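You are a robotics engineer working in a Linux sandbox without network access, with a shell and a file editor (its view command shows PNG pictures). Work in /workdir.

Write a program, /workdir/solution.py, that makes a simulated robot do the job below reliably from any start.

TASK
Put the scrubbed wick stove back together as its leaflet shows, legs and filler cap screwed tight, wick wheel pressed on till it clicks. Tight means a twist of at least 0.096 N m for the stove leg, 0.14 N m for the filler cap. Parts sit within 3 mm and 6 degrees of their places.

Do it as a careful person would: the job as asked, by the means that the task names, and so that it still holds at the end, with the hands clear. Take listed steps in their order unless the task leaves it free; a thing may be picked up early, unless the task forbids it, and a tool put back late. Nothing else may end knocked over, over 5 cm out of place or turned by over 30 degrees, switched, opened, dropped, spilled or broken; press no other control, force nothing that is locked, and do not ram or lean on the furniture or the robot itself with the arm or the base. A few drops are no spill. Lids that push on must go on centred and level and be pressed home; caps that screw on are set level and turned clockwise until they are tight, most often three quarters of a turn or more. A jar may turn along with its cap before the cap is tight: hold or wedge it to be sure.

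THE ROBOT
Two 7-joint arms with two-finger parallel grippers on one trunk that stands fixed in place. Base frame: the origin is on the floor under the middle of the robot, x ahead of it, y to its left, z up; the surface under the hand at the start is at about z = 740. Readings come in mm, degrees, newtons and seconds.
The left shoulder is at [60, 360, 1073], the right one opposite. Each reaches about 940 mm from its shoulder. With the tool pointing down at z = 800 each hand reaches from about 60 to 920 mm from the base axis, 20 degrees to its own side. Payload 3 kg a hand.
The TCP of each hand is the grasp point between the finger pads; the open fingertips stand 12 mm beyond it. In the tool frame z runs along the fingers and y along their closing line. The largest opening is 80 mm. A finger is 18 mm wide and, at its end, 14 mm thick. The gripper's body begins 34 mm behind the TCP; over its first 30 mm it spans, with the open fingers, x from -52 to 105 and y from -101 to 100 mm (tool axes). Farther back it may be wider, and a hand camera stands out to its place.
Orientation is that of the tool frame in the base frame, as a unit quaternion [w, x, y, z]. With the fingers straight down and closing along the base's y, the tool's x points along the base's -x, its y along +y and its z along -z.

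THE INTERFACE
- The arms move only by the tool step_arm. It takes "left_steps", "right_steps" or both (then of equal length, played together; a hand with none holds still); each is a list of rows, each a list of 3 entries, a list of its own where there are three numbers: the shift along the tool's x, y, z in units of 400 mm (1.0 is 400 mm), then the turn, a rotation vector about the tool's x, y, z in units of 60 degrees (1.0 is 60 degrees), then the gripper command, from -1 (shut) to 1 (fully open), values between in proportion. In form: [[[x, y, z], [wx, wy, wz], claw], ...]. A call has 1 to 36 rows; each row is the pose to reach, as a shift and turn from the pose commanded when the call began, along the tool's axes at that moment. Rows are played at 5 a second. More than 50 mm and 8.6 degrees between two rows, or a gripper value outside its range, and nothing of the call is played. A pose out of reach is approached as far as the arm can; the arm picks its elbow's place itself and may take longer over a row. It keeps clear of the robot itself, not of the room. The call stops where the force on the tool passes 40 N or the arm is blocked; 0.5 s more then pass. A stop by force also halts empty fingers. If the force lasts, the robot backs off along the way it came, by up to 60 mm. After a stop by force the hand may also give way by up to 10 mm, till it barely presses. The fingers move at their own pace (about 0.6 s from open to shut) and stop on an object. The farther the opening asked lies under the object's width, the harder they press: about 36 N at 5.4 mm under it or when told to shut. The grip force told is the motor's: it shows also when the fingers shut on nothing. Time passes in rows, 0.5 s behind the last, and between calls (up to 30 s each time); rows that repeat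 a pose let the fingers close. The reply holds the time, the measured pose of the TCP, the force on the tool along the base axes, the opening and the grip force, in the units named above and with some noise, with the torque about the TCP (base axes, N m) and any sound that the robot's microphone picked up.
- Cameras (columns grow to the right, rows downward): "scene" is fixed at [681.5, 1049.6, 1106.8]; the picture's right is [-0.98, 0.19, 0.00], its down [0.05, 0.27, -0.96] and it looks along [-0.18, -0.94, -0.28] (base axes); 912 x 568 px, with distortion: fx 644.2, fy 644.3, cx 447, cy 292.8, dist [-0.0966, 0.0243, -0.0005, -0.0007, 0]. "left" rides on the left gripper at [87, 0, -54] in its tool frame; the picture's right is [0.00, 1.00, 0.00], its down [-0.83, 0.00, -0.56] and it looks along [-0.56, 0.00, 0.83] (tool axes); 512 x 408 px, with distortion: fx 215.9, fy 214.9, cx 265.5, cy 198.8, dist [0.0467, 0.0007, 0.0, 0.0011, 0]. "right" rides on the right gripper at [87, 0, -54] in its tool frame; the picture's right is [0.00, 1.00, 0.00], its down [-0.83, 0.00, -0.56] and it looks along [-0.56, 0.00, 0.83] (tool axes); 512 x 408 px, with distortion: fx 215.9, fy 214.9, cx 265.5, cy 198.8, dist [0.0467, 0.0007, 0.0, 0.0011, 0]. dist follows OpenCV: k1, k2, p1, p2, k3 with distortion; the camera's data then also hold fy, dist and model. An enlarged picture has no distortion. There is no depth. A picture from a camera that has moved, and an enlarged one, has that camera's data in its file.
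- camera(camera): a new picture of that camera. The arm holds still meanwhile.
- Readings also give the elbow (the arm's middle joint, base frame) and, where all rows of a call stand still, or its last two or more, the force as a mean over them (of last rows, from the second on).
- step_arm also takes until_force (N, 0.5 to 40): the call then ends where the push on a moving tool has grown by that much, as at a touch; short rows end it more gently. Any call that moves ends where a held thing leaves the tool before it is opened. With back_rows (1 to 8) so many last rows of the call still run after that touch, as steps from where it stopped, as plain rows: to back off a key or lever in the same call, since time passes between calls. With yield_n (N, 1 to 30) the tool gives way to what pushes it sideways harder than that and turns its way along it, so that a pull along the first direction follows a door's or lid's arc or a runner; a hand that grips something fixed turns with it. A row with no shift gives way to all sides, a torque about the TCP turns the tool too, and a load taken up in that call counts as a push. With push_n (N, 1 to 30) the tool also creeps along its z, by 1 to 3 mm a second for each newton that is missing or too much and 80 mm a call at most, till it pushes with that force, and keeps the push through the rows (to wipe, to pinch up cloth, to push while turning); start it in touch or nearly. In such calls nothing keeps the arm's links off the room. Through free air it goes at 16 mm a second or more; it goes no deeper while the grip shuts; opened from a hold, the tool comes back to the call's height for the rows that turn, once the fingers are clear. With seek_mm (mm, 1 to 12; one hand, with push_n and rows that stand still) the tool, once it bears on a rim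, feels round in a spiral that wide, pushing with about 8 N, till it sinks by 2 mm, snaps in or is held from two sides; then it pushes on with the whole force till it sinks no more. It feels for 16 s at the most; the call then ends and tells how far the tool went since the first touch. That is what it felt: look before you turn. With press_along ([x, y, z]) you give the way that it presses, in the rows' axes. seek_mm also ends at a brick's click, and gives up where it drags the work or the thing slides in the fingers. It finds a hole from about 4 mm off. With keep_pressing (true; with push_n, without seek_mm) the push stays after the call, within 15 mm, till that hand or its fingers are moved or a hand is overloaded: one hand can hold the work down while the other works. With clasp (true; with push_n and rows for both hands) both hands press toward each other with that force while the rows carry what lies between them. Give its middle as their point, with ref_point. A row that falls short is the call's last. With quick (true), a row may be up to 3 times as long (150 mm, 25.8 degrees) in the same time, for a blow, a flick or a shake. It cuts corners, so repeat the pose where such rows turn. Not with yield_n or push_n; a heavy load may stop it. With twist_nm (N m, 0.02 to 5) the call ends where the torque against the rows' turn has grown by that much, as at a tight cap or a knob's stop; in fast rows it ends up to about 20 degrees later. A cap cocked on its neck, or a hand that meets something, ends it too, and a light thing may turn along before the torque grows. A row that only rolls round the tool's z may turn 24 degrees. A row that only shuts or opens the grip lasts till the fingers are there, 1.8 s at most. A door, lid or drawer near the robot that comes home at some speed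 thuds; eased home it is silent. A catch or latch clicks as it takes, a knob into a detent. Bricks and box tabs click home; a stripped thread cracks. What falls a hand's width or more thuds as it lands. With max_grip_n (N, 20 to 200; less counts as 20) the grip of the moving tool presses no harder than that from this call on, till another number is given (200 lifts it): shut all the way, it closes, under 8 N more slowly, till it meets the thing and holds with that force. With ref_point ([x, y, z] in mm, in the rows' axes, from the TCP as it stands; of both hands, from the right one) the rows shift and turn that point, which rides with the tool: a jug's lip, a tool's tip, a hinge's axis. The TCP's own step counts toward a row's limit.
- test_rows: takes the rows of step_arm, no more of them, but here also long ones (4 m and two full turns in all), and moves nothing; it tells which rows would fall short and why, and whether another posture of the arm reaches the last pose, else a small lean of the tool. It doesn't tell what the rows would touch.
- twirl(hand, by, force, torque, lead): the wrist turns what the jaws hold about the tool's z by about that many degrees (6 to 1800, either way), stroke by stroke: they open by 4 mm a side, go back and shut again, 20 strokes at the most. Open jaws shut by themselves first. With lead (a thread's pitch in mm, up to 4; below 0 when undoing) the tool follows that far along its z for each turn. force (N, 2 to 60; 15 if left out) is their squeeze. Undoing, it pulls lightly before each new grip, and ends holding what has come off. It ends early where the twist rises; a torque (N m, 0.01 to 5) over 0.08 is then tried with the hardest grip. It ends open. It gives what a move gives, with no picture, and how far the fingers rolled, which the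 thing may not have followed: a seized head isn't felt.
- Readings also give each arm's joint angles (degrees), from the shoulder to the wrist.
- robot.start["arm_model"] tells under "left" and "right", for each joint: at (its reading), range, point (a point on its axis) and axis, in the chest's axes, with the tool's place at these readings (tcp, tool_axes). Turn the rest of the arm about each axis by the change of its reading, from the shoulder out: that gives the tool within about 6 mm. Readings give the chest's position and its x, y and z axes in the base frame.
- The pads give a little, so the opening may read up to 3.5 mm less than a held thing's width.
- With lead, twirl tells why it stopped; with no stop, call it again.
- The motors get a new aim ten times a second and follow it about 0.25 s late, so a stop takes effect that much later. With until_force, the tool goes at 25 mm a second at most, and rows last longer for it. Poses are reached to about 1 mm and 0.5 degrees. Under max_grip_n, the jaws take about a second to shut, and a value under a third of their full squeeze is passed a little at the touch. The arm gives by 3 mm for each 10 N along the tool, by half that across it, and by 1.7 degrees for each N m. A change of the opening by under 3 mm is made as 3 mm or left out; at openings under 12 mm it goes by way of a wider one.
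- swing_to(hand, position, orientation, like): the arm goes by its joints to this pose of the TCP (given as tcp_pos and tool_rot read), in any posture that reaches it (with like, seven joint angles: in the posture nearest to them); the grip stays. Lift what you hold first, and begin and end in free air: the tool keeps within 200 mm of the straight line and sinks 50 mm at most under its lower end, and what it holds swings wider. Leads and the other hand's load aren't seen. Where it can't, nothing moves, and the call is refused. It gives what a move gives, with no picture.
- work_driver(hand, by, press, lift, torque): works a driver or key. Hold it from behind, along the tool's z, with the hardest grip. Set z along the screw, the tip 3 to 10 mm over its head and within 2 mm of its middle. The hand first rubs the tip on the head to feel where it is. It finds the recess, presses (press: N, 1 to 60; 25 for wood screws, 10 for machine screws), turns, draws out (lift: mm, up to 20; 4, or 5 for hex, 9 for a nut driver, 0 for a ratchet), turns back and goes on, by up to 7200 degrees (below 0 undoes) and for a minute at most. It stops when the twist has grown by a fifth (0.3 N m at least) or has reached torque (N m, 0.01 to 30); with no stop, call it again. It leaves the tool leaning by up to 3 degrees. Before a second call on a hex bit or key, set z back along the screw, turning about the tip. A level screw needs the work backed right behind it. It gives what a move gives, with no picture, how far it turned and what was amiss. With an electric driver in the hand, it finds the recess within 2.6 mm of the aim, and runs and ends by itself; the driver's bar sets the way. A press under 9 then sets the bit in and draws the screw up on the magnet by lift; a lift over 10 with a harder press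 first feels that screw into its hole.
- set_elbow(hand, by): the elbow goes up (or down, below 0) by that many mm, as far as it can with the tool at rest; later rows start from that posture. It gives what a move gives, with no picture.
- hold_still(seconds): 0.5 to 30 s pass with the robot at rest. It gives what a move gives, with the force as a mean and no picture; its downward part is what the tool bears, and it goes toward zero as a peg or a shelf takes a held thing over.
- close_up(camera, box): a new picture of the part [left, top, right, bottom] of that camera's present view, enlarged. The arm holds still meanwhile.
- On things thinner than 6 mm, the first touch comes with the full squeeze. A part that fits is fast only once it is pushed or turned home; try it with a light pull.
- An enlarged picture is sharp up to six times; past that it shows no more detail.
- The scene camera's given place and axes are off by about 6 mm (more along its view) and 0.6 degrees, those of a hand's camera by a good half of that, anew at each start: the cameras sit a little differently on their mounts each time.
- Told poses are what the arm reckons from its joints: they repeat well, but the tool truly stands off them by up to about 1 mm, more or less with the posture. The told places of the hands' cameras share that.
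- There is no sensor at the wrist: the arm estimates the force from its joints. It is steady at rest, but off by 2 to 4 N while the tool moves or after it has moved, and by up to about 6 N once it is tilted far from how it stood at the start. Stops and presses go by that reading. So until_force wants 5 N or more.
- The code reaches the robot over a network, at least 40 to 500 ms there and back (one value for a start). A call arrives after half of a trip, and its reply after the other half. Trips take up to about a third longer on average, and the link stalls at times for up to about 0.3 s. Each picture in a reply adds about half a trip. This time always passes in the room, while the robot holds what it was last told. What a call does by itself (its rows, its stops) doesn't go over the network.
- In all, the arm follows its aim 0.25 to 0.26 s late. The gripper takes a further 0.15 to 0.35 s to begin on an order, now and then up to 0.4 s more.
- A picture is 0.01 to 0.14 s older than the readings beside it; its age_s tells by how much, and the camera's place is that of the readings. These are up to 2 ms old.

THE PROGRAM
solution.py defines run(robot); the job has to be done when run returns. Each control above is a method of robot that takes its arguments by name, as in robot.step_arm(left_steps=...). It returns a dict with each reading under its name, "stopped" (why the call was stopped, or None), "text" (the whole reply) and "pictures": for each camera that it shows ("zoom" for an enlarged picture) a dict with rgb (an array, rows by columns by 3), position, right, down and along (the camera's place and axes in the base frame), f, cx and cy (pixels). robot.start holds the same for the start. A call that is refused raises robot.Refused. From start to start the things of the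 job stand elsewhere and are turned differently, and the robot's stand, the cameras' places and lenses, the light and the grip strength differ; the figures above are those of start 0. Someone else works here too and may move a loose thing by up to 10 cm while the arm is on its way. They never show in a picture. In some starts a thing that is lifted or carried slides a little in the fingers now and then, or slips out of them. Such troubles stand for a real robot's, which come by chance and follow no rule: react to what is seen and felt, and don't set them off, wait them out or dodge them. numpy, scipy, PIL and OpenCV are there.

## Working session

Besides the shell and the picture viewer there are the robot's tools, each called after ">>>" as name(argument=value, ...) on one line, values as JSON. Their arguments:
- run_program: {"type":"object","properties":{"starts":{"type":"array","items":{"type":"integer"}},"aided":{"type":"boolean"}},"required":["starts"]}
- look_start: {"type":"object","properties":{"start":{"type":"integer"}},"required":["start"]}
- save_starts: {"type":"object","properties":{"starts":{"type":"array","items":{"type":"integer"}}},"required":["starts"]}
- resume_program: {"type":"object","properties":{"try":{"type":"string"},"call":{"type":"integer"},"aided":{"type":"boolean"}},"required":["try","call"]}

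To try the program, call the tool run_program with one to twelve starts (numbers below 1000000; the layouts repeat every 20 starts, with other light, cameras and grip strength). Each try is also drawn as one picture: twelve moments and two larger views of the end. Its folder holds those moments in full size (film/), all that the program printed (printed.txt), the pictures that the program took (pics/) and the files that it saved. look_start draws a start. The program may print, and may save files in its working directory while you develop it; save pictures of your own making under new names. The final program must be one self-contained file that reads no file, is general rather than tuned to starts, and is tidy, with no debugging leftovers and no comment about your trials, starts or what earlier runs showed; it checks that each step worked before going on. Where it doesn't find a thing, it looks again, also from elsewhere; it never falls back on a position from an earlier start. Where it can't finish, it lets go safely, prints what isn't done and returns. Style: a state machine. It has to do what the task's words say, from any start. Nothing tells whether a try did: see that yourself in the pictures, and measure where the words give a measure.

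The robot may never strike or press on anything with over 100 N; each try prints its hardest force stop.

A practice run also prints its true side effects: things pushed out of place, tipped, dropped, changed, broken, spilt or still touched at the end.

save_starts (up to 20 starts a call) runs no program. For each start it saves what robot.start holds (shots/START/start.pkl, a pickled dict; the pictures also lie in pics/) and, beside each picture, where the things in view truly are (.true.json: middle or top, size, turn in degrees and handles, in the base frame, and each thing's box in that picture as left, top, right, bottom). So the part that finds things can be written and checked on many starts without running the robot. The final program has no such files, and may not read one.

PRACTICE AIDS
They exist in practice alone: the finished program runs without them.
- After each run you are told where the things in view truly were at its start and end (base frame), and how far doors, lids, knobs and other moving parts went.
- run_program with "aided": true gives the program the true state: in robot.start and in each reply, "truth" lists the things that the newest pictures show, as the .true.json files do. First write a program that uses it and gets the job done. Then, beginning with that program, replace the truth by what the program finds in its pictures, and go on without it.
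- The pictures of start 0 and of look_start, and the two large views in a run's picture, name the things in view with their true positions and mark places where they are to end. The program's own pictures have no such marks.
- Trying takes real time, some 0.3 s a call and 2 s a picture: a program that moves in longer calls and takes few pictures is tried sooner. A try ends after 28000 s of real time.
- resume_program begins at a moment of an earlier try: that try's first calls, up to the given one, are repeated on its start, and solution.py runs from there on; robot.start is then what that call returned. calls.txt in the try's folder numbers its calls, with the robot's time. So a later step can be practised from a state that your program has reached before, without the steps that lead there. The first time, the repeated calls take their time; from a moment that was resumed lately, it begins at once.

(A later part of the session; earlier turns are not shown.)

```bash
cd /workdir && cat src/35_kinematics.py src/40_arm.py src/50_plan.py
```

```text
# ----------------------------------------------------------------------------------- kinematics


class Chain:
    """The joints of one arm, to foresee its posture at a pose of the tool."""

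    EASY = np.array([0, 10, 0, 110, 0, 65, -45.0])              # elbow up, wrist in the middle of its range
    STIFFNESS = np.array([0.1, 0.1, 1, 0.1, 0.6, 0.1, 0.05])    # how dear each joint's way from there is

    def __init__(self, start, side):
        model = start["arm_model"][side]
        chest = pose(start["chest position"])
        chest[:3, :3] = np.transpose(start["chest axes"])
        self.zero, self.range = np.array(model["at"]), np.array(model["range"])
        self.range[3, 0] = 36       # the arm is all but stretched there
        self.points = apply(chest, model["point"])
        self.axes = np.array([unit(axis) for axis in model["axis"]]) @ chest[:3, :3].T
        tool = pose(model["tcp"])
        tool[:3, :3] = Rotation.from_matrix(np.transpose(model["tool_axes"])).as_matrix()
        self.tool = chest @ tool

    def forward(self, joints):
        """For rows of joint angles: the tool's poses, and a point on and the direction of each axis."""
        T = np.tile(np.eye(4), (len(joints), 1, 1))
        points, axes = [], []
        for point, axis, angle in zip(self.points, self.axes, (joints - self.zero).T):
            points.append(T[:, :3, :3] @ point + T[:, :3, 3])
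            axes.append(T[:, :3, :3] @ axis)
            step = np.tile(np.eye(4), (len(joints), 1, 1))
            step[:, :3, :3] = Rotation.from_rotvec(np.outer(angle, axis), degrees=True).as_matrix()
            step[:, :3, 3] = point - step[:, :3, :3] @ point
            T = T @ step
        return T @ self.tool, np.stack(points, 1), np.stack(axes, 1)

    def solve(self, goals):
        """The easiest joint angles for each goal, and how far (mm or degrees) they fall short of it."""
        goals = np.asarray(goals)
        joints = np.tile(self.EASY, (len(goals), 1))
        reach = goals[:, :2, 3] - self.points[0, :2]
        bearing = np.degrees(np.arctan2(reach[:, 1], reach[:, 0]))
        joints[:, 0] = bearing * np.sign(self.axes[0, 2])
        joints[:, 6] += wrap((yaw_of(goals) - bearing) * np.sign(self.axes[6, 2]) - self.EASY[6])
        for pull in [0.3] * 12 + [0] * 4:
            tools, points, axes = self.forward(joints)
            turn = Rotation.from_matrix(goals[:, :3, :3] @ tools[:, :3, :3].transpose(0, 2, 1)).as_rotvec(degrees=True)
            miss = np.hstack([(goals[:, :3, 3] - tools[:, :3, 3]) / 5, turn])
            J = np.concatenate([np.radians(np.cross(axes, tools[:, None, :3, 3] - points)) / 5, axes], 2)
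            H = J @ J.transpose(0, 2, 1) + 0.002 * np.eye(7)
            g = J @ miss[..., None] + 0.002 * pull * (self.STIFFNESS * (self.EASY - joints))[..., None]
            step = np.linalg.solve(H, g)[..., 0]
            step /= np.maximum(abs(step).max(1, keepdims=True) / 25, 1)
            joints = np.clip(joints + step, self.range[:, 0] + 6, self.range[:, 1] - 6)
        return joints, abs(miss * (5, 5, 5, 1, 1, 1)).max(1)


# ------------------------------------------------------------------------------------------ arm


class Trouble(Exception):
    """A step did not go as it should."""


class Arm:
    """One arm with its gripper and its camera."""

    def __init__(self, robot, side):
        self.robot, self.side = robot, side
        self.sign = 1 if side == "left" else -1
        self.chain = Chain(robot.start, side)
        self.lens = robot.start["pictures"][side]
        along = unit([-0.5616, 0, 0.8274])
        self.told_mount = pose((87, 0, -54))
        self.told_mount[:3, :3] = np.column_stack([EY, np.cross(along, EY), along])
        self.mount, self.white = self.told_mount, np.ones(3, np.float32)
        self.calibrated = False
        self.claw = 1.0
        self.sounds = ""
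        self.read(robot.start)

    def read(self, reply):
        w, x, y, z = reply[self.side + "_tool_rot"]
        self.tool = pose(reply[self.side + "_tcp_pos"], Rotation.from_quat([x, y, z, w]).as_rotvec(degrees=True))
        self.opening = reply[self.side + "_gripper_width"]
        self.joints = np.array(reply[self.side + "_joint angles"])
        self.force = np.array(reply[self.side + "_contact_force"])
        self.sounds += " ".join(re.findall("heard:.*", reply["text"]))
        return reply

    def rows(self, poses):
        steps = [inverse(self.tool) @ T for T in poses]
        return {self.side + "_steps": [[(s[:3, 3] / 400).tolist(), (turn_of(s) / 60).tolist(), self.claw]
                                       for s in steps]}

    def play(self, poses, **options):
        """Runs through poses, one row each; returns whether a touch that was asked for ended it."""
        for first in range(0, len(poses), 36):
            stopped = self.read(self.robot.step_arm(**self.rows(poses[first:first + 36]), **options))["stopped"]
            if stopped and "force" in stopped and "until_force" in options:
                return True
            if stopped:
                raise Trouble(stopped)
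        return False

    def unwound(self, T, last_joint):
        """The yaw of a pose, counted on past a half turn as the last joint is."""
        near = heading(T[:3, 3] - self.chain.points[0]) + last_joint * np.sign(self.chain.axes[6, 2])
        return near + wrap(yaw_of(T) - near)

    def route(self, goals, pace=40.0, start=None):
        """Rows through the goals; the hand yaws the way round that its last joint allows."""
        start = self.tool if start is None else start
        joints = self.joints if start is self.tool else self.chain.solve([start])[0][0]
        keys = [np.hstack([start[:3, 3], swing(-EZ, start[:3, 2]), self.unwound(start, joints[6])])]
        for T, joints in zip(goals, self.chain.solve(goals)[0]):
            yaw = keys[-1][6] + wrap(yaw_of(T) - keys[-1][6])
            if abs(yaw - keys[-1][6]) > 10:
                yaw = self.unwound(T, joints[6])
            keys.append(np.hstack([T[:3, 3], swing(-EZ, T[:3, 2]), yaw]))
        rows = []
        for a, b in zip(keys, keys[1:]):
            count = int(max(np.linalg.norm((b - a)[:3]) / pace, np.linalg.norm((b - a)[3:]) / 7)) + 1
            rows += [pose(k[:3], k[3:6]) @ hand_pose((0, 0, 0), k[6]) for k in np.linspace(a, b, count + 1)[1:]]
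        return rows

    def can_follow(self, goals):
        rows = self.route(goals)
        stride = len(rows) // 35 + 1
        return "fall short" not in self.robot.test_rows(**self.rows(rows[::-stride][::-1]))["text"]

    def drawn_in(self, goal):
        """The goal, shifted level toward the shoulder as far as it takes to reach it."""
        inward = unit((self.chain.points[0] - goal[:3, 3]) * (1, 1, 0))
        goals = [pose(inward * shift) @ goal for shift in range(0, 300, 20)]
        return goals[np.argmax(self.chain.solve(goals)[1] < 1)]

    def go(self, *goals, pace=40.0):
        self.play(self.route(goals, pace) + [goals[-1]])
        miss = inverse(goals[-1]) @ self.tool
        if np.linalg.norm(miss[:3, 3]) > 8 or np.linalg.norm(turn_of(miss)) > 4:
            raise Trouble(f"the {self.side} arm fell short")

    def feel(self, goal, force, pace=5.0):
        """Goes slowly to the goal; returns whether something pushed back with that force first."""
        return self.play(self.route([goal], pace) + [goal], until_force=force)

    def creep(self, goal):
        """Goes slowly to a goal with nothing in the way."""
        if self.feel(goal, 12):
            raise Trouble(f"the {self.side} hand met something")

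    def seek(self, reach, force):
        """Presses straight down and feels round for a way in."""
        self.read(self.robot.step_arm(**self.rows([self.tool] * 3), push_n=force, seek_mm=reach,
                                      press_along=(-self.tool[2, :3]).tolist()))

    def swing_to(self, goal):
        """Goes to a pose by the joints, into the arm's easiest posture there."""
        x, y, z, w = Rotation.from_matrix(goal[:3, :3]).as_quat()
        self.read(self.robot.swing_to(hand=self.side, position=goal[:3, 3].tolist(), orientation=[w, x, y, z],
                                      like=self.chain.solve([goal])[0][0].tolist()))

    def aim_jaws(self, opening):
        """Sets the opening that the next rows ask for."""
        self.claw = float(np.clip(opening / 40 - 1, -1, 1))

    def set_jaws(self, opening):
        self.aim_jaws(opening)
        self.play([self.tool] * 4)

    def aimed(self, point, distance, yaw, pitch):
        """The tool pose that puts the point in the middle of the picture."""
        T = hand_pose((0, 0, 0), yaw, pitch)
        return placed(T, point - apply(T @ self.mount, EZ * distance))

    def shoot(self, box):
        height, width = self.lens["rgb"].shape[:2]
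        box = np.clip(np.round(box), 0, (width, height, width, height)).astype(int).tolist()
        picture = self.robot.close_up(camera=self.side, box=box)["pictures"]["zoom"]
        axes = np.column_stack([picture["right"], picture["down"], picture["along"]])
        tool = self.tool.copy()
        tool[:3, :3] = Rotation.from_matrix(axes @ self.told_mount[:3, :3].T).as_matrix()
        return View(picture, tool, self.mount, self.opening, self.white)

    def overview(self):
        """The widest picture that the fingers stay out of."""
        f, cx, cy = self.lens["f"], self.lens["cx"], self.lens["cy"]
        return self.shoot((cx - 0.78 * f, cy - 0.92 * f, cx + 0.78 * f, cy + 0.32 * f))

    def look(self, points, margin):
        """An enlarged picture that holds the points and margin mm around them."""
        q = apply(inverse(self.tool @ self.mount), np.atleast_2d(points))
        flat = q[:, :2] / np.maximum(q[:, 2:], 10)
        flat *= 1 + self.lens["dist"][0] * (flat ** 2).sum(1, keepdims=True)
        pixels = self.lens["f"] * flat + (self.lens["cx"], self.lens["cy"])
        border = margin * self.lens["f"] / np.maximum(q[:, 2:], 10)
        size = np.array(self.lens["rgb"].shape[1::-1])
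        low, high = np.clip((pixels - border).min(0), 0, size), np.clip((pixels + border).max(0), 0, size)
        half = size * max(((high - low) / size).max(), 1 / 6) / 2
        middle = np.clip((low + high) / 2, half, size - half)
        return self.shoot(np.concatenate([middle - half, middle + half]))


# ------------------------------------------------------------------------------------- planning


def box_points(boxes, step):
    """Points on the faces of boxes that are given by opposite corners."""
    points = []
    for low, high in boxes:
        axes = [np.linspace(a, b, int((b - a) / step) + 2) for a, b in zip(low, high)]
        grid = np.stack(np.meshgrid(*axes), -1).reshape(-1, 3)
        points.append(grid[((grid == low) | (grid == high)).any(1)])
    return np.vstack(points)


def finger_points(opening):
    return box_points(finger_boxes(opening), 3.5)


HAND_BODY = box_points([
    ((-23, -101, -45), (23, 101, -34)), ((-31, -102, -150), (31, 102, -45)),        # the gripper's housing
    ((-52, -16, -78), (-28, 16, -43)), ((-44, -44, -200), (44, 44, -107)),          # its plug; the wrist
    ((67, -13, -82), (106, 13, -49)), ((31, -8, -100), (70, 8, -70))], 9)           # the camera and its stalk
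MARGINS = np.array([1, 3, 6, 10, 20])
BARRED = 1000.0         # the cost of what can't be done
DETOUR = 9.0            # the cost of setting a part down on the mat to take it anew
STEEPEST = 62           # the most that a hand may lean
GRASP_ROOM = 10         # by how much the jaws are wider than the part when they come down


@dataclass
class Plan:
    """How a part gets from where it is to where it is set down."""
    cost: float
    arm: Arm
    grasp: np.ndarray           # the tool's pose at the pick
    held: np.ndarray            # the part's pose in the tool frame
    width: float                # of the part between the pads
    target: np.ndarray          # the part's pose where it is let go
    homeward: bool              # whether that is its place on the stove

    @property
    def release(self):
        return self.target @ inverse(self.held)

    def resembles(self, other):
        return self.arm is other.arm and all(np.allclose(a[:3, :3], b[:3, :3], atol=0.2) for a, b in (
            (self.grasp, other.grasp), (self.release, other.release)))


def lean_of(poses):
    return np.degrees(np.arccos(np.clip(-poses[..., 2, 2], -1, 1)))


class Site:
    """Rates poses of a hand that deals with one thing among all the others."""

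    def __init__(self, bench, thing=None):
        self.bench, self.thing = bench, thing
        self.relief = bench.room.with_things(bench.others(thing))
        self.layers, self.wide = self.relief.widened(*MARGINS), self.relief.widened(60)

    def crowding(self, poses, opening):
        """The cost of coming straight down to each pose, which grows as things get near."""
        fingers = self.layers.gaps(finger_points(opening), poses) < 0.8
        body = self.layers.gaps(HAND_BODY, poses) < 1 + MARGINS / 2
        return fingers @ (BARRED, 4, 1.5, 0.5, 0) + body @ (0, BARRED, 3, 1, 0.5)

    def strain(self, arm, poses):
        """The cost of each pose to an arm: of joints near their ends, and of its forearm near things."""
        joints, short = arm.chain.solve(poses)
        spare = abs(joints[..., None] - arm.chain.range).min(2)
        points = arm.chain.forward(joints)[1]
        forearm = np.linspace(points[:, 3], points[:, 4], 7)
        low = (forearm[..., 2] - self.wide.under(forearm)[..., 0]).min(0) < 65
        return (BARRED * ((short > 1) | low) + 5 * np.exp(-spare / 14).sum(1) + abs(joints[:, [2, 4]]).sum(1) / 70
                + (lean_of(poses) / 34) ** 3)

    def cost(self, arm, poses, opening):
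        poses = np.asarray(poses)
        cost = BARRED * (lean_of(poses) > STEEPEST)
        for rate in (lambda some: self.crowding(some, opening), lambda some: self.strain(arm, some)):
            if (cost < BARRED).any():
                cost[cost < BARRED] += rate(poses[cost < BARRED])
        return cost

    def grasps(self, pitches, endwise):
        """Cost, tool pose, pose in the hand and width for all ways to take hold of the thing."""
        kind, T = self.thing.kind, self.thing.pose
        own = self.bench.ground.with_things([self.thing]).widened(0, 3)
        if not kind.period:
            T = pose(T[:3, 3], EZ * heading(T[:3, 2])) @ pose(turn=EY * self.thing.tilt)
        ways = [(kind.grip, T @ spin(angle), T @ spin(0 if kind.period else angle)) for angle in range(0, 360, 10)]
        if endwise and kind.shape.height < 60:
            across = T @ pose(kind.shape.middle, -90 * EY)
            ways += [(Grip(kind.shape.height, (-4, 4), (-5,)), across @ spin(angle), T) for angle in (-90, 90)]
        found = []
        for grip, frame, part in ways:
            fingers, line = finger_points(grip.width + GRASP_ROOM), np.outer(np.arange(*grip.band, 0.5), EZ)
            for pitch, tip, offset in product(pitches, grip.tips, {grip.offset, -grip.offset}):
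                along, aslant = polar(1, pitch)
                grasp = frame @ hand_pose((0, offset, tip + max(12 * along, -7 * along) + 9 * abs(aslant)), 0, pitch)
                if lean_of(grasp) > STEEPEST or abs(grasp[2, 1]) > 0.2:
                    continue
                gap = min(self.layers.gaps(fingers, [grasp])[0, 0], own.gaps(fingers, [grasp])[0, 0])
                grasp = raised(grasp, max(1.5 - gap, 0))
                x, _, z = apply(inverse(grasp) @ frame, line).T
                contact = 0.5 * ((abs(x) < 7.8) & (abs(z - 2.5) < 8.3)).sum()
                if contact >= 4 and own.gaps(HAND_BODY, [grasp])[0, 1] > 2:
                    cost = 18 / min(contact, 9) + 20 * abs(grasp[2, 1]) + min(abs(pitch), 30) / 20
                    cost += self.crowding([grasp], grip.width + GRASP_ROOM)[0]
                    found.append((cost, grasp, inverse(grasp) @ part, grip.width))
        return [entry for entry in found if entry[0] < BARRED]

    def plans(self, arms, targets, pitches, homeward):
        """The ways to bring the thing to one of the targets; the first arm is preferred."""
        grasps, plans, known = self.grasps(pitches, endwise=not homeward), [], {}
        if not grasps or not len(targets):
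            return []
        picks = [(cost + strain + 2 * rank + (0 if homeward else DETOUR), arm, *grasp) for rank, arm in enumerate(arms)
                 for (cost, *grasp), strain in zip(grasps, self.strain(arm, np.array([entry[1] for entry in grasps])))]
        for cost, arm, grasp, held, width in sorted(picks, key=lambda pick: pick[0]):
            if cost > min([BARRED] + [plan.cost + 2 for plan in plans]):
                break
            releases, key = targets @ inverse(held), (arm, *np.round(held * (20, 20, 20, 1)).flat)
            if key not in known:
                known[key] = self.cost(arm, releases, width)
            costs = cost + known[key] + abs(wrap(yaw_of(releases) - yaw_of(grasp))) / 200
            plans += [Plan(costs[k], arm, grasp, held, width, targets[k], homeward)
                      for k in np.argsort(costs)[:2] if costs[k] < BARRED]
        return plans

    def rests(self, tilts):
        """Poses on free parts of the mat in which the thing can be set down."""
        shape = self.thing.shape
        reach = shape.radius + (shape.height / 2 if any(tilts) else 0)
        free = ndimage.distance_transform_edt(abs(self.relief.heights - self.bench.level) < 1)
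        spots = grid_over(*self.bench.mat, 10)
        room = np.minimum(Relief(self.relief.corner, free).under(spots) - reach, 60)
        merit = room - np.linalg.norm(spots[:, :2] - self.thing.middle[:2], axis=1) / 15 - BARRED * (room < 5)
        poses = []
        while merit.max() > -BARRED / 2 and len(poses) < 3 * 18 * len(tilts):
            spot = spots[merit.argmax()]
            merit -= BARRED * (np.linalg.norm(spots - spot, axis=1) < 120)
            for yaw, tilt in product(range(0, 360, 20), tilts):
                T = pose(spot, EZ * yaw) @ pose(turn=EY * tilt) @ pose(-shape.middle)
                poses.append(raised(T, self.bench.level + 0.5 - apply(T, shape.hull)[:, 2].min()))
        return np.array(poses)

    def rise(self, points, poses, margin=20):
        """By how much the poses must be raised for the points to clear everything within margin."""
        return -self.layers.gaps(points, poses)[:, list(MARGINS).index(margin)].min()

    def viewpoints(self, arm, floor):
        """Tool poses above floor for two looks at the thing from different sides."""
        shape, T = self.thing.shape, self.thing.pose
        nearest = max(170, 2.6 * shape.radius, 1.6 * shape.height)
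        poses = []
        for yaw, pitch in product(range(-180, 180, 20), (-5, 12)):
            for distance in np.arange(nearest, 700, 20):
                view = arm.aimed(self.thing.middle, distance, yaw, pitch)
                if view[2, 3] > floor and self.rise(HAND_BODY[::5], [view]) < -60:
                    poses.append(view)
                    break
        poses = np.array(poses)
        eyes = (poses @ arm.mount)[:, :3, 3]
        points = apply(T, shape.points[::3])
        hidden = np.array([screened(points, eye, self.bench.others(self.thing)).mean() for eye in eyes])
        cost = self.cost(arm, poses, 80) + 8 * hidden + np.linalg.norm(eyes - self.thing.middle, axis=1) / 100
        first = np.argmin(cost + abs(wrap(yaw_of(poses) - yaw_of(arm.tool))) / 100)
        apart = np.array([angle_between(eye - self.thing.middle, eyes[first] - self.thing.middle) for eye in eyes])
        return poses[first], poses[np.argmin(cost + abs(apart - 42) / 6)]
```

```bash
cd /workdir && cat src/60_job.py
```

```text
# -------------------------------------------------------------------------------- state machine


class State(Enum):
    CALIBRATE = auto()
    SURVEY = auto()
    CHOOSE = auto()
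    LOCATE = auto()
    PLAN = auto()
    PICK = auto()
    CARRY = auto()
    SEAT = auto()
    FASTEN = auto()
    RELEASE = auto()
    VERIFY = auto()
    RECOVER = auto()
    FINISH = auto()
    DONE = auto()


FIRST_LOOKS = [(540, 30), (460, -120), (460, 200), (640, 0)]                    # in the base frame
CALIBRATION_VIEWS = [(0, 30, 310), (-70, 5, 280), (-110, 0, 200), (0, -15, 290), (60, 0, 200), (50, 15, 270)]
SURVEY_STATIONS = [(-80, 70), (-60, 240), (-80, 410), (-50, 530), (60, 380), (60, 190), (60, 10)]  # from the tank
SURVEY_SHIFTS = [(0, 0), (-35, -70), (45, -40), (-20, 30)]
PITCHES = range(-150, 151, 15)
PARKING_HEIGHT = 1280
FLOOR = 185             # above the mat, where the hand clears even a part that it doesn't know of
SEEN = 0.5              # the share of its edges that must show for a part to be where it is thought
AWKWARD = 18            # the cost of a plan above which other ways are weighed
MOST_TROUBLES = 8       # for one part


class Assembly:
    """The state machine: each state is a method that returns the next one."""

    def __init__(self, robot):
        self.robot = robot
        self.arms = [Arm(robot, "left"), Arm(robot, "right")]
        self.todo = [replace(step, spots=list(step.spots)) for step in LEAFLET]
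        self.tank = self.bench = self.site = self.thing = self.move = None
        self.views = []
        self.holding = False
        self.surveys = self.troubles = self.attempts = 0

    def run(self, state=State.CALIBRATE):
        while state is not State.DONE:
            try:
                state = getattr(self, state.name.lower())()
            except (Trouble, self.robot.Refused) as trouble:
                print(f"{state.name.lower()}: {trouble}")
                self.troubles += 1
                if state is State.FINISH:
                    return
                state = State.RECOVER if self.troubles < MOST_TROUBLES + 3 else State.FINISH

    @property
    def step(self):
        return self.todo[0]

    # ----- moving about

    def park(self, arm):
        middle = 0 if self.tank is None else self.tank[1, 3]
        goal = hand_pose((450, middle + arm.sign * 420, PARKING_HEIGHT))
        if np.linalg.norm(goal - arm.tool) > 10:
            self.travel(arm, goal)

    def use(self, arm):
        """Makes an arm the working one; the other gets out of its way."""
        self.park(self.arms[arm is self.arms[0]])
        self.arm = arm

    def way(self, arm, start, goal, load=np.zeros((0, 3))):
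        """The two poses, over start and over goal, between which the hand and its load cross the bench."""
        level = TABLE_HEIGHT + 320
        if self.site:
            points = np.vstack([HAND_BODY[::4], finger_points(80)[::8], load[::len(load) // 300 + 1]])
            rows = [placed(T, (*T[:2, 3], 0)) for T in [start] + arm.route([goal], start=start)]
            lowest = min(apply(T, points)[:, 2].min() for T in rows)
            level = max(self.site.rise(points, rows) + 25, self.bench.level + FLOOR - 15 - lowest)
        return [raised(T, max(level - T[2, 3], 0)) for T in (start, goal)]

    def travel(self, arm, goal, load=np.zeros((0, 3))):
        """Up, across, and slowly down."""
        up, over = self.way(arm, arm.tool, goal, load)
        arm.go(up, over, pace=30.0 if len(load) else 40.0)
        if over[2, 3] > goal[2, 3] + 0.5:
            arm.creep(goal)

    def inspect(self, margin):
        """Two close views of the thing from different sides."""
        views, hull = [], apply(self.thing.pose, self.thing.shape.hull)
        for goal in self.site.viewpoints(self.arm, self.bench.level + FLOOR):
            self.travel(self.arm, goal)
            views.append(self.arm.look(hull, margin))
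        return views

    def places(self):
        """The free places of the present step."""
        return [self.bench.tank.pose @ pose((*spot, self.step.height), EZ * self.step.yaw) for spot in self.step.spots]

    def nearest_place(self, T):
        return min(enumerate(self.places()), key=lambda entry: np.linalg.norm((entry[1] - T)[:2, 3]))

    # ----- states

    def calibrate(self):
        """Finds the tank, and by it how each camera sits on its hand."""
        for arm in self.arms:
            self.use(arm)
            if arm.calibrated:
                continue
            centre = self.first_look() if self.tank is None else apply(self.tank, EZ * TANK_TOP)
            views, poses = [], []
            for yaw, pitch, distance in CALIBRATION_VIEWS:
                goals = [arm.aimed(centre, distance, k * yaw * arm.sign, k * pitch) for k in (1, 0.8, 0.6, 0.4, 0)]
                arm.go(next((goal for goal, short in zip(goals, arm.chain.solve(goals)[1])
                             if short < 1 and arm.can_follow([goal])), goals[-1]))
                views.append(arm.look(centre + EZ * 10, 105))
                starts = poses[-1:] or [pose(centre - EZ * TANK_TOP, EZ * turn) for turn in range(0, 60, 8)]
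                T, _ = max((slide(views[-1], TANK.shape, T, 24) for T in starts), key=lambda hit: hit[1])
                poses.append(fit(views[-1:], TANK.shape, T, (5, 5, 6, 0.4, 0.4, 4), 3))
                centre = apply(poses[-1], EZ * TANK_TOP)
            mount, tank = calibrate_mount(views, poses)
            if support(views, TANK.shape, tank) < 0.8:
                self.tank = None
                raise Trouble("the views of the tank don't agree")
            arm.mount, arm.calibrated, self.tank = mount, True, tank
        return State.SURVEY

    def first_look(self):
        for x, y in FIRST_LOOKS:
            self.travel(self.arm, self.arm.drawn_in(hand_pose((x, y, 1200), 0, 12)))
            centre = rough_tank(self.arm.overview(), TABLE_HEIGHT + MAT_THICKNESS + TANK_TOP)
            if centre is not None:
                return centre
        raise Trouble("the tank is not to be seen")

    def survey(self):
        """Finds every loose thing; where some are missing or in doubt, it adds views from elsewhere."""
        views = []
        for _ in range(2):
            views += self.overviews(SURVEY_SHIFTS[self.surveys % len(SURVEY_SHIFTS)])
            self.surveys += 1
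            bench = self.bench = self.bench or Bench(self.tank, views)
            bench.things = [thing for thing in bench.things if thing.seated]
            if self.surveys > 1 and not bench.track_stove(views, []):
                bench.track_stove(views, [], reach=110)
            certain = True
            for kind, count in STOCK.items():
                count -= sum(thing.kind is kind for thing in bench.things)
                spots = bench.spots(np.clip(kind.shape.radius / 6, 2.5, 4.5))
                found = search(views, kind, bench, bench.things, spots, count)[:count] if count else []
                bench.things += [thing for thing in found if thing.likeness > 0.35]
                certain &= kind is SOCKET or sum(thing.likeness > 0.56 for thing in found) == count
            self.site = Site(bench)
            if certain:
                break
        return State.CHOOSE

    def overviews(self, shift):
        views = []
        for arm in sorted(self.arms, key=lambda arm: arm is not self.arm):
            self.use(arm)
            arm.aim_jaws(80)
            own = []
            for x, y in np.add(SURVEY_STATIONS, shift):
                level = hand_pose((0, 0, 0), 0, 8)
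                eye = self.tank[:3, 3] + (x, np.maximum(arm.sign * y, -480), 400)
                self.travel(arm, arm.drawn_in(placed(level, eye - (level @ arm.mount)[:3, 3])))
                own.append(arm.overview())
            arm.white = white_of(own)
            for view in own:
                view.white = arm.white
            views += own
        return views

    def choose(self):
        """Takes the next part; those that lie go first, as a leaning hand needs room on the stove."""
        if not self.todo:
            return State.FINISH
        loose = [thing for thing in self.bench.things if thing.kind is self.step.kind and not thing.seated]
        if not loose:
            raise Trouble(f"no {self.step.kind.name} is to be seen")
        self.thing = min(loose, key=lambda thing: (thing.tries, thing.likeness < 0.56, thing.tilt < 45, thing.middle[1]))
        self.thing.tries += 1
        self.use(self.arms[int(self.thing.middle[1] < self.bench.tank.pose[1, 3] - 30)])
        return State.LOCATE

    def locate(self):
        """Measures where the part is now."""
        thing, others = self.thing, self.bench.others(self.thing)
        self.site = Site(self.bench, thing)
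        self.arm.aim_jaws(80)
        self.views = self.inspect(25)
        masks = [view.unclaimed(thing.kind.tint, others) for view in self.views]
        found = [settle(self.views, masks, thing.kind, thing.pose, others)]
        if found[0].likeness < SURE or thing.tilt > 5:
            spots = grid_over(thing.middle - 24, thing.middle + 24, 2)
            found += search(self.views, thing.kind, self.bench, others, spots, 1)
        best = max(found, key=lambda seen: seen.likeness)
        if best.likeness < 0.4:
            raise Trouble(f"the {thing.kind.name} is not where it was")
        thing.pose, thing.likeness = best.pose, best.likeness
        thing.pose = self.bench.grounded(self.views, thing)
        return State.PLAN

    def plan(self):
        """Chooses arm, grasp and target: the part's place or, failing that, a rest for a better grasp."""
        step, thing, site = self.step, self.thing, self.site
        arms = sorted(self.arms, key=lambda arm: arm is not self.arm)
        homes = [raised(T @ spin(yaw), step.proud) for T in self.places() for yaw in range(0, 360, step.kind.period or 10)]
        pitches = [0] if step.torque else [pitch for pitch in PITCHES if abs(pitch) <= STEEPEST]
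        self.move = self.first_in_reach(site.plans(arms, np.array(homes), pitches, True))
        if not self.move or self.move.cost > AWKWARD:
            if any(other.kind is thing.kind and not other.seated and other.tries < min(thing.tries, 2)
                   for other in self.bench.things):
                return State.CHOOSE
            detours = site.plans(arms, site.rests([0]), PITCHES, False)
            self.move = self.first_in_reach(detours + [self.move] * bool(self.move))
        if not self.move and thing.tilt > 45:
            self.move = self.first_in_reach(site.plans(arms, site.rests([90, -90]), PITCHES, False))
        if not self.move:
            raise Trouble(f"no way to take the {thing.kind.name}")
        self.use(self.move.arm)
        return State.PICK

    def first_in_reach(self, plans):
        """The cheapest plan whose whole way the arm can follow."""
        plans = sorted(plans, key=lambda plan: plan.cost)
        for _ in range(14):
            if not plans:
                break
            plan = plans[0]
            self.use(plan.arm)
            there = self.way(plan.arm, plan.arm.tool, plan.grasp)
            onward = self.way(plan.arm, plan.grasp, plan.release, apply(plan.held, self.thing.shape.hull))
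            if plan.arm.can_follow([*there, plan.grasp, *onward, plan.release]):
                return plan
            plans = [other for other in plans if not other.resembles(plan)]
        return None

    def pick(self):
        """Has a last look from just above the part, takes it and lifts it."""
        arm, thing, move = self.arm, self.thing, self.move
        shape, others = thing.shape, self.bench.others(thing)
        hull = apply(thing.pose, shape.hull)
        arm.aim_jaws(move.width + GRASP_ROOM)
        self.travel(arm, raised(move.grasp, hull[:, 2].max() + 28 - move.grasp[2, 3]))
        view = arm.look(hull, 8)
        seen = fit([view], shape, thing.pose, (1.5, 1.5, 0, 0, 0, 0), 2.5, pose(thing.middle), others)
        if support([view], shape, seen, others, 0.8) < SEEN - 0.1:
            raise Trouble(f"the {thing.kind.name} has moved")
        grasp = seen @ inverse(thing.pose) @ move.grasp
        thing.pose = seen
        arm.creep(placed(grasp, (*grasp[:2, 3], arm.tool[2, 3] - 8)))
        arm.creep(grasp)
        arm.creep(grasp)
        arm.set_jaws(0)
        if not -4 < arm.opening - move.width < 3:
            raise Trouble(f"the jaws shut to {arm.opening:.1f} mm on the {thing.kind.name}")
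        move.held = placed(inverse(arm.tool) @ grasp @ move.held, apply(inverse(arm.tool) @ grasp, move.held[:3, 3]))
        move.held[1, 3] = (inverse(grasp) @ seen)[1, 3]
        self.holding, self.attempts = True, 0
        if arm.feel(raised(arm.tool, 25), 18):
            raise Trouble(f"the {thing.kind.name} is stuck")
        return State.CARRY

    def load(self):
        return apply(self.move.held, self.thing.shape.surface[::7])

    def hover(self, margin, gap):
        """The tool pose at which the part hangs a gap above all that is within margin of its target."""
        return raised(self.move.release, gap + max(self.site.rise(self.load(), [self.move.release], margin), 0))

    def carry(self):
        """Brings the part over its target."""
        self.travel(self.arm, self.hover(20, 14), self.load())
        self.sight()
        return State.SEAT

    def sight(self):
        """Measures in one picture how the part sits in the hand and where the stove is."""
        arm, thing, move = self.arm, self.thing, self.move
        shape, tank = thing.shape, self.bench.tank
        around = apply(move.target, circle(0, 0, 10, 45, 8))
        view = arm.look(np.vstack([apply(arm.tool @ move.held, shape.hull), around]), 6)
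        held = measure_in_hand(view, thing.kind, move.held)
        if held is None:
            raise Trouble(f"the {thing.kind.name} does not show in the hand")
        move.held, thing.pose = held, view.tool @ held
        if self.move.homeward:
            before = tank.pose
            self.bench.track_stove([view], [thing])
            move.target = tank.pose @ inverse(before) @ move.target

    def seat(self):
        """Lowers the part by feel; where it lands on a rim, the hand feels round for the way in."""
        arm, move = self.arm, self.move
        self.attempts += 1
        arm.creep(placed(move.release, (*move.release[:2, 3], self.hover(20, 14)[2, 3])))
        arm.creep(self.hover(6, 4))
        self.sight()
        arm.creep(self.hover(6, 3))
        fastened = self.move.homeward and (self.step.torque or self.step.clicks)
        arm.sounds = ""
        arm.feel(raised(move.release, -self.step.proud if fastened else 0), 7, pace=2.5)
        if self.move.homeward and self.height_left() > 2.5:
            arm.seek(4, 8)
        if self.height_left() < 2.5 or not self.move.homeward:
            return State.FASTEN if fastened else State.RELEASE
        if self.attempts >= 3:
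            raise Trouble(f"the {self.thing.kind.name} does not go into its place")
        arm.go(raised(arm.tool, self.hover(20, 14)[2, 3] - arm.tool[2, 3]), pace=8)
        return State.CARRY

    def height_left(self):
        return (self.arm.tool @ self.move.held - self.move.target)[2, 3]

    def fasten(self):
        """Presses the part on till it clicks, or screws it on till it is tight."""
        arm, step = self.arm, self.step
        if step.clicks:
            for force in (30, 34):
                if not arm.sounds:
                    arm.feel(raised(arm.tool, -35), force, pace=1.0)
            if not arm.sounds:
                raise Trouble(f"the {step.kind.name} did not click")
            return State.RELEASE
        self.holding = False
        for _ in range(3):
            reply = arm.read(self.robot.twirl(hand=arm.side, by=1440, force=15, torque=step.torque, lead=step.pitch))
            arm.aim_jaws(arm.opening)
            if "torque asked" in (reply["stopped"] or ""):
                return State.RELEASE
        raise Trouble(f"the {step.kind.name} does not get tight")

    def release(self):
        """Opens as far as there is room and lifts the hand off."""
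        arm, thing = self.arm, self.thing
        thing.pose = self.move.target
        if self.holding:
            openings = self.move.width + np.array([12, 8, 5])
            arm.set_jaws(next((opening for opening in openings
                               if self.site.rise(finger_points(opening), [arm.tool], 1) < 0), openings[-1]))
            self.holding = False
        arm.creep(raised(arm.tool, 30))
        return State.VERIFY if self.move.homeward else State.LOCATE

    def verify(self):
        """Looks whether the part sits in its place; one that is off is taken again."""
        thing, step, others = self.thing, self.step, self.bench.others(self.thing)
        thing.pose = raised(thing.pose, -step.proud)
        self.views = self.inspect(40)
        self.bench.track_stove(self.views, [thing])
        for view in self.views:
            self.bench.anchor(view, [thing])
        poses = [fit(self.views, thing.shape, raised(thing.pose, lift), (3, 3, 3, 3, 3, 3 if thing.kind.period else 0),
                     3, screens=others) for lift in (0, 5, 10)]
        thing.pose = max(poses, key=lambda T: support(self.views, thing.shape, T, others))
        if support(self.views, thing.shape, thing.pose, others, 0.8) < SEEN:
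            raise Trouble(f"the {thing.kind.name} does not show in its place")
        index, place = self.nearest_place(thing.pose)
        off = inverse(place) @ thing.pose
        yaw = abs(wrap(heading(off[:3, 0]), thing.kind.period)) if thing.kind.period else 0
        print(f"{thing.kind.name}: {np.linalg.norm(off[:3, 3]):.1f} mm, {max(thing.tilt, yaw):.0f} degrees off")
        if np.linalg.norm(off[:3, 3]) > (2.4 if thing.tries == 1 else 3) or max(thing.tilt, yaw) > 5:
            if not (step.torque or step.clicks):
                thing.tries += 1
                self.troubles += 1
                return State.PLAN if self.troubles < MOST_TROUBLES else State.FINISH
        thing.seated, self.troubles = True, 0
        self.site = Site(self.bench)
        del step.spots[index]
        if not step.spots:
            del self.todo[0]
        return State.CHOOSE

    def recover(self):
        """Gets the hand clear; a part that it still holds is set down on the mat."""
        arm = self.arm
        if self.holding and arm.opening < self.move.width - 4:
            self.holding = False
        if self.holding and self.move.homeward:
            rests = self.site.rests([0])
            cost = self.site.cost(arm, rests @ inverse(self.move.held), arm.opening) if len(rests) else [BARRED]
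            if min(cost) < BARRED:
                self.move.target, self.move.homeward = rests[np.argmin(cost)], False
                return State.CARRY
        self.holding = False
        arm.set_jaws(arm.opening + 6)
        if arm.tool[2, 3] < TABLE_HEIGHT + 300:
            arm.feel(raised(arm.tool, 60), 25)
        if self.troubles >= MOST_TROUBLES:
            return State.FINISH
        return State.SURVEY if all(arm.calibrated for arm in self.arms) else State.CALIBRATE

    def finish(self):
        """Tells what is left undone and takes both hands away."""
        for step in self.todo:
            print(f"not done: {len(step.spots)} x {step.kind.name}")
        for arm in sorted(self.arms, key=lambda arm: arm is not self.arm):
            self.park(arm)
        return State.DONE


def run(robot):
    Assembly(robot).run()
```

```bash
cd /workdir && cat dev/build.py dev/debug.py dev/lg.sh dev/ed.py dev/lib.py; cat /tmp/a.py; cat dev/tplan.py; ls runs; nproc
```

```text
import sys,glob,pickle,base64,zlib
src=''.join(open(f).read() for f in sorted(glob.glob('/workdir/src/*.py')))
if len(sys.argv)>1 and sys.argv[1]=='final': open('/workdir/solution.py','w').write(src); sys.exit()
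dbg=open('/workdir/dev/debug.py').read()
import os
if os.environ.get('SKIP'): dbg=dbg.replace('SKIP = []','SKIP = '+repr(os.environ['SKIP'].split(',')))
if os.environ.get('LIMIT'): dbg=dbg.replace('LIMIT = 3','LIMIT = '+os.environ['LIMIT'])
if len(sys.argv)>2:
    n,name,blob=pickle.load(open(sys.argv[1]+'/meta.pkl','rb'))[1][int(sys.argv[2])]
    dbg=dbg.replace('RESUME = None',f'RESUME = ({n},{name!r},{base64.b64encode(zlib.compress(blob))!r})'); print('resume at call',n,name)
open('/workdir/solution.py','w').write(src+dbg)


import pickle, time, base64, traceback, zlib
np.set_printoptions(precision=2, suppress=True, linewidth=200)
SKIP = []; LIMIT = 3
ALL = open('all.txt', 'w'); T0 = time.time()
LOG = open('log.txt', 'w'); META = []; SNAPS = []; RESUME = None
KINDS = {k.name: k for k in [TANK, *STOCK]}
def log(*a): print(*a, file=LOG, flush=True)
class Proxy:
    def __init__(s, robot): s.r, s.n, s.start, s.Refused, s.t = robot, 0, robot.start, robot.Refused, 0
    def __getattr__(s, name):
        def call(**k):
            s.n += 1
            try: r = getattr(s.r, name)(**k)
            except s.Refused as e: log(f'    #{s.n} {name} REFUSED {e}'); raise
            s.t = r.get('t', s.t)
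            opts = {a: np.round(b, 2).tolist() if not isinstance(b, str) else b for a, b in k.items() if 'steps' not in a}
            if name not in ('test_rows', 'close_up'):
                side = k.get('hand') or ('left' if 'left_steps' in k else 'right')
                print(s.n, name, side, len(k.get(side + '_steps', [])), opts, 't', s.t, 'real %.0f' % (time.time() - T0), *[r[side + x] for x in ('_tcp_pos', '_contact_force', '_moment', '_gripper_width', '_joint angles')], r['stopped'], file=ALL, flush=True)
            if name == 'test_rows':
                if 'fall short' in r['text']: log(f'    #{s.n} test_rows', r['text'][:150].replace('\n', ' '))
            elif name != 'close_up':
                side = k.get('hand') or ('left' if 'left_steps' in k else 'right')
                extra = ' | '.join(l for l in r['text'].split('\n') if not l.startswith(('left', 'right', 't:', 'chest')))
                if r['stopped'] or extra.strip() or name != 'step_arm' or 'push_n' in k or k.get('until_force', 12) != 12:
                    log(f"    #{s.n} {name} {opts} p{r[side+'_tcp_pos']} F{r[side+'_contact_force']} w{r[side+'_gripper_width']} {extra.replace('the force on the tool changed by as much as was asked','touch').split('; the commanded')[0][:260]}")
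            return r
        return call
def snap(A):
    d = dict(arms=[(a.mount, a.white, a.calibrated, a.claw, a.sounds, a.chain.__dict__, {k: (v if k != 'rgb' else v.shape) for k, v in a.lens.items()}) for a in A.arms], arm=A.arms.index(A.arm),
             todo=[(s.kind.name, list(s.spots)) for s in A.todo], simple={k: getattr(A, k) for k in ('tank', 'holding', 'surveys', 'troubles', 'attempts')})
    if A.bench:
        d['things'] = [(t.kind.name, t.pose, t.likeness, t.seated, t.tries) for t in A.bench.things]
        d['bench'] = (A.bench.level, A.bench.mat); d['thing'] = A.bench.things.index(A.thing) if A.thing in A.bench.things else None
    if A.move: d['move'] = dict(A.move.__dict__, arm=A.arms.index(A.move.arm))
    return pickle.dumps(d)
def restore(robot, blob):
    d = pickle.loads(blob); A = Assembly.__new__(Assembly); A.robot = robot; A.arms = []
    for side, (mount, white, cal, claw, sounds, chain, lens) in zip(('left', 'right'), d['arms']):
        c = Chain.__new__(Chain); c.__dict__.update(chain); keep = Chain.__init__
        Chain.__init__ = lambda s, *a: s.__dict__.update(chain)
        robot.start.setdefault('pictures', {})[side] = dict(lens, rgb=np.zeros(lens['rgb']))
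        a = Arm(robot, side); Chain.__init__ = keep
        a.mount, a.white, a.calibrated, a.claw, a.sounds = mount, white, cal, claw, sounds; A.arms.append(a)
    A.arm = A.arms[d['arm']]; A.__dict__.update(d['simple']); A.bench = A.site = A.thing = A.move = None
    A.todo = [replace(next(s for s in LEAFLET if s.kind.name == n), spots=sp) for n, sp in d['todo']]
    if 'things' in d:
        b = A.bench = Bench.__new__(Bench); b.things = [Thing(KINDS[n], *r) for n, *r in d['things']]; b.tank = b.things[0]
        b.level, b.mat = d['bench']; b.lay_out()
        A.thing = b.things[d['thing']] if d['thing'] is not None else None; A.site = Site(b, A.thing)
    if 'move' in d: A.move = Plan(**dict(d['move'], arm=A.arms[d['move']['arm']]))
    return A
def run(robot):
    P = Proxy(robot); first = State.CALIBRATE
    if RESUME: P.n, first = RESUME[0], State[RESUME[1]]
    A = restore(P, zlib.decompress(base64.b64decode(RESUME[2]))) if RESUME else Assembly(P)
    A.todo = [s for s in A.todo if s.kind.name not in SKIP]
    shoot = Arm.shoot
    def shoot2(s, box):
        v = shoot(s, box); META.append(dict(call=P.n, state=len(SNAPS) - 1, f=v.focal, cx=v.centre[0], cy=v.centre[1], tool=v.tool, mount=v.mount, opening=v.opening, white=v.white, side=s.side)); return v
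    Arm.shoot = shoot2
    G = globals(); mih, ts = measure_in_hand, Bench.track_stove
    def mih2(view, kind, held):
        r = mih(view, kind, held)
        if r is not None: log(f'    #{P.n} in hand: shift', (r - held)[:3, 3], 'turn', turn_of(r @ inverse(held)), 'support %.2f' % support([view], kind.shape, view.tool @ r))
        return r
    def ts2(s, views, screens, **k):
        b = s.tank.pose; r = ts(s, views, screens, **k)
        log('    stove', r, (s.tank.pose - b)[:2, 3], 'yaw %.2f' % heading(s.tank.pose[:3, 0]), 'support %.2f' % support(views, Stove(s.tank, s.things), s.tank.pose, screens, 1.0)); return r
    G['measure_in_hand'], Bench.track_stove = mih2, ts2
    pr = print
    def wrap_state(name):
        f = getattr(A, name)
        def g():
            SNAPS.append((P.n, name.upper(), snap(A))); t0 = time.time()
            pickle.dump((META, SNAPS), open('meta.pkl', 'wb'))
            log(f'[{len(SNAPS)-1}] #{P.n} t{P.t:.0f} r{time.time()-T0:.0f} {name.upper()}', A.thing.kind.name if A.thing and name not in ('choose', 'survey') else '')
            before = A.thing.pose.copy() if A.thing else None
            if A.troubles > LIMIT and name != 'finish': return State.FINISH
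            try: r = f()
            except (Trouble, P.Refused) as e: log('  !!!!', e); raise
            except Exception: log(traceback.format_exc()); raise
            finally: pickle.dump((META, SNAPS), open('meta.pkl', 'wb'))
            th, m = A.thing, A.move
            if name == 'calibrate': log('    tank', A.tank[:3, 3], heading(A.tank[:3, 0]))
            if name == 'survey': log('   ', '; '.join(f'{t.kind.name[-7:]} {t.middle.round().astype(int).tolist()} {t.tilt:.0f} l{t.likeness:.2f}' for t in A.bench.things if not t.seated and t.kind is not SOCKET), f'{time.time()-t0:.0f}s')
            if name == 'locate': log('    at', th.middle, 'by', th.middle - apply(before, th.shape.middle), f'tilt {th.tilt:.1f} like {th.likeness:.2f} {time.time()-t0:.0f}s')
            if name == 'plan' and m: log(f'    {m.arm.side} cost {m.cost:.1f} yaw {yaw_of(m.grasp):.0f}>{yaw_of(m.release):.0f} lean {lean_of(m.grasp):.0f}>{lean_of(m.release):.0f} home {m.homeward} -> {r.name}')
            if name == 'pick': log('    last look', (th.pose - before)[:3, 3], 'width', A.arm.opening, 'joints', A.arm.joints.round())
            if name in ('seat', 'fasten'): log(f'    left {A.height_left():.1f} side', (A.arm.tool @ m.held - m.target)[:2, 3], 'F', A.arm.force)
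            if name == 'verify':
                rel = inverse(A.bench.tank.pose) @ th.pose; log('    sits', rel[:3, 3], f'tilt {th.tilt:.1f} support {support(A.views, th.shape, th.pose, A.bench.others(th), .8):.2f}')
            return r
        setattr(A, name, g)
    for s in State:
        if s is not State.DONE: wrap_state(s.name.lower())
    t0 = time.time(); A.run(first); log('END', P.t, round(time.time() - t0))
#!/bin/bash
# lg.sh run from to
grep -v "^\[.*CHOOSE\|^\[.*RELEASE\|until_force': 18\|^\[.* PLAN" /workdir/runs/$1/log.txt | sed 's/step_arm //; s/until_force/uf/; s/stopped in row/row/; s/ (\(left\|right\) hand)//' | awk -v a=${2:-0} -v b=${3:-999} '/^\[/{n=substr($1,2)+0} n>=a&&n<=b' | cut -c1-${W:-200}
def sub(f,a,b):
    f='/workdir/'+f; s=open(f).read(); assert s.count(a)==1,(f,a,s.count(a)); open(f,'w').write(s.replace(a,b))
import glob,pickle,json,sys,time
from PIL import Image
for f in sorted(glob.glob('/workdir/src/*.py')): exec(compile(open(f).read(),f,'exec'))
np.set_printoptions(precision=2,suppress=True,linewidth=170)
def mkview(d): return View(d,d['tool'],d['mount'],d['opening'],d.get('white',np.ones(3,np.float32)))
def load(s):
    D=pickle.load(open(f'/workdir/dev/sv/{s}.pkl','rb'))
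    D={k:[mkview(d) for d in x] if isinstance(x,list) else x for k,x in D.items()}
    for side in('left','right'):
        w=white_of(D['survey'+side])
        for v in D['survey'+side]+D['cal'+side]: v.white=w
    return D
def truth(s): return json.load(open(f'/workdir/shots/{s%20}/pics/000_scene.true.json'))['things']
def grid(ims,cols,out='/tmp/m.png',sc=1):
    ims=[cv2.resize(np.ascontiguousarray(i),None,fx=sc,fy=sc,interpolation=cv2.INTER_AREA if sc<1 else cv2.INTER_CUBIC) for i in ims]
    h=max(i.shape[0] for i in ims); w=max(i.shape[1] for i in ims)
    W=np.zeros((h*((len(ims)+cols-1)//cols),w*min(cols,len(ims)),3),np.uint8)
    for k,i in enumerate(ims):
        if i.ndim==2: i=np.dstack([i]*3)
        W[(k//cols)*h:(k//cols)*h+i.shape[0],(k%cols)*w:(k%cols)*w+i.shape[1]]=i
    Image.fromarray(W).save(out)
def overlay(v,items,im=None):
    im=v.rgb.copy() if im is None else im
    for shape,T in items:
        for u in v.outline(shape,T)[1]: cv2.circle(im,(int(u[0]*8),int(u[1]*8)),5,(255,0,255),-1,cv2.LINE_AA,3)
    return im
import os
class Run:
    def __init__(s,name):
        s.meta,s.snaps=pickle.load(open(f'/workdir/runs/{name}/meta.pkl','rb'))
        s.files=sorted(glob.glob(f'/workdir/runs/{name}/pics/*zoom.png'),key=lambda f:int(os.path.basename(f).split('_')[0]))
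        s.files=s.files[-len(s.meta):] if len(s.files)>=len(s.meta) else s.files
    def views(s,state):
        return [mkview(dict(m,rgb=np.array(Image.open(f).convert('RGB')))) for m,f in zip(s.meta,s.files) if m['state']==state]
    def snap(s,i):
        d=pickle.loads(s.snaps[i][2]); K={k.name:k for k in [TANK,*STOCK]}
        if 'things' in d:
            b=Bench.__new__(Bench); b.things=[Thing(K[n],*r) for n,*r in d['things']]; b.tank=b.things[0]; b.level,b.mat=d['bench']; b.lay_out()
            d['b']=b; d['th']=b.things[d['thing']] if d['thing'] is not None else None
        return d
exec(open('/workdir/dev/tune.py').read().split("if __name__")[0])
acc={}; sh=TANK.shape
for run in RUNS:
    R=Run(run); d=R.snap(1); T0=d['simple']['tank']; V=[(v,[]) for v in R.views(0)]
    for (v,_),m in zip(V,R.meta): v.mount=d['arms'][m['side']=='right'][0]
    for name in ('fuel strainer','wick wheel','filler cap'):
        for _,i,st,vs,T,scr,dd in cases([run],name,('CARRY','SEAT','VERIFY')): V+=[(v,[Thing(dd['th'].kind,T if st=='VERIFY' else v.tool@T)]+[t for t in dd['b'].things[1:] if t.seated]) for v in vs]
    for v,scr in V:
        T=fit([v],sh,T0,(2,2,1.5,0,0,.5),3,screens=scr)
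        if support([v],sh,T,scr)<.45: continue
        s=v.pixels_per_mm(apply(T,sh.middle)); m=match_edges(v,sh,T,max(3,1.5*s),scr)
        miss,w,pts,slope=edge_equations(v,T,m,max(1,.5*s)); own=m[0]; sl=slope@T[:3,:3]
        for k in range(len(own)):
            C={'axis':(0,0),'neck':NECK,'spindle':SPINDLE,**{f'stud{j}':c for j,c in enumerate(STUDS)},**{f'tube{j}':c for j,c in enumerate(WICK_TUBES)}}
            n=min(C,key=lambda n:np.linalg.norm(own[k,:2]-C[n])) if np.hypot(*own[k,:2])<98 else 'axis'
            e=own[k,:2]-C[n]; r=np.linalg.norm(e); key=(n.rstrip('012345'),round(r,2),round(own[k,2],1) if n=='axis' else 0); u=unit(C[n]) if n!='axis' else np.zeros(2)
            acc.setdefault(key,[]).append((sl[k,:2]@e/r/s,sl[k,2]/s,sl[k,:2]@u/s,miss[k]/s,w[k],abs(miss[k])<max(1.3,.5*s) and m[4][k]>4))
for key,a in sorted(acc.items()):
    a=np.array(a); J=a[:,:3]; H=(J.T*a[:,4])@J+np.eye(3)*.5; x=-np.linalg.solve(H,(J.T*a[:,4])@a[:,3])
    print(key,'n',len(a),'dr %.2f dz %.2f dR %.2f'%tuple(x),'good %.2f'%a[:,5].mean())
exec(open('/workdir/dev/lib.py').read())
import os
class FakeRobot:
    Refused=KeyError
    def __init__(s,n): s.start=pickle.load(open(f'/workdir/shots/{n%20}/start.pkl','rb'))
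for s in eval(sys.argv[1]):
    D=load(s); views=D['surveyleft']+D['surveyright']; tank=D['tankright']
    b=Bench(tank,views); fn=f'/tmp/all{s}.pkl'; print('==',s,tank[:2,3].round(),(b.mat-tank[:2,3]).round().tolist())
    if not os.path.exists(fn):
        for kind,n in STOCK.items(): b.things+=search(views,kind,b,b.things,b.spots(np.clip(kind.shape.radius/6,2.5,4.5)),n)[:n]
        pickle.dump([(t.kind.name,t.pose,t.likeness) for t in b.things[1:]],open(fn,'wb'))
    else: b.things+=[Thing([k for k in STOCK if k.name==n][0],T,l) for n,T,l in pickle.load(open(fn,'rb'))]
    A=Assembly(FakeRobot(s)); A.bench=b; A.tank=tank
    for a in A.arms: a.can_follow=lambda g:True
    A.use=lambda arm:setattr(A,'arm',arm)
    while A.todo:
        A.choose(); t0=time.time(); A.site=Site(b,A.thing); th=A.thing
        try: st=A.plan()
        except Trouble as e: print('  !!',e,th.middle.round(),round(th.tilt)); st=None
        if st is State.CHOOSE: print('  postponed',th.kind.name,A.move and round(A.move.cost,1)); continue
        if st:
            m=A.move
            if m.cost>9 or not A.move.homeward or len(sys.argv)>2 or th.tilt>4:
                print(f'  {th.kind.name:14s} l{th.likeness:.2f} {th.middle.round()} tilt {th.tilt:3.0f} {m.arm.side[0]} cost {m.cost:4.1f} yaw {yaw_of(m.grasp):4.0f}>{yaw_of(m.release):4.0f} lean {lean_of(m.grasp):2.0f}>{lean_of(m.release):2.0f} crowd {A.site.crowding([m.grasp],m.width+10)[0]} {A.site.crowding([m.release],m.width)[0]} {"" if A.move.homeward else "REST"} {time.time()-t0:.1f}s')
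            if not A.move.homeward and th.tries<4: th.pose=m.target; continue
            th.pose=raised(m.target,-A.step.proud); i,_=A.nearest_place(th.pose)
        else: i=0; th.pose=A.places()[0]
        th.seated=True; del A.step.spots[i]
        if not A.step.spots: del A.todo[0]
002_start1
003_start0
004_start0
005_start0
006_start0
007_start0
007_start5
008_start1
008_start10
008_start2
008_start3
008_start4
008_start6
008_start7
008_start8
008_start9
009_start11
009_start12
009_start13
009_start14
009_start15
009_start16
009_start17
009_start18
009_start19
010_start0
011_start0
012_start0
013_start0
014_start21
014_start23
014_start25
014_start27
014_start28
014_start30
014_start32
014_start35
014_start39
015_start0
015_start4
016_start0
016_start4
017_start0
017_start3
017_start5
017_start8
2
```

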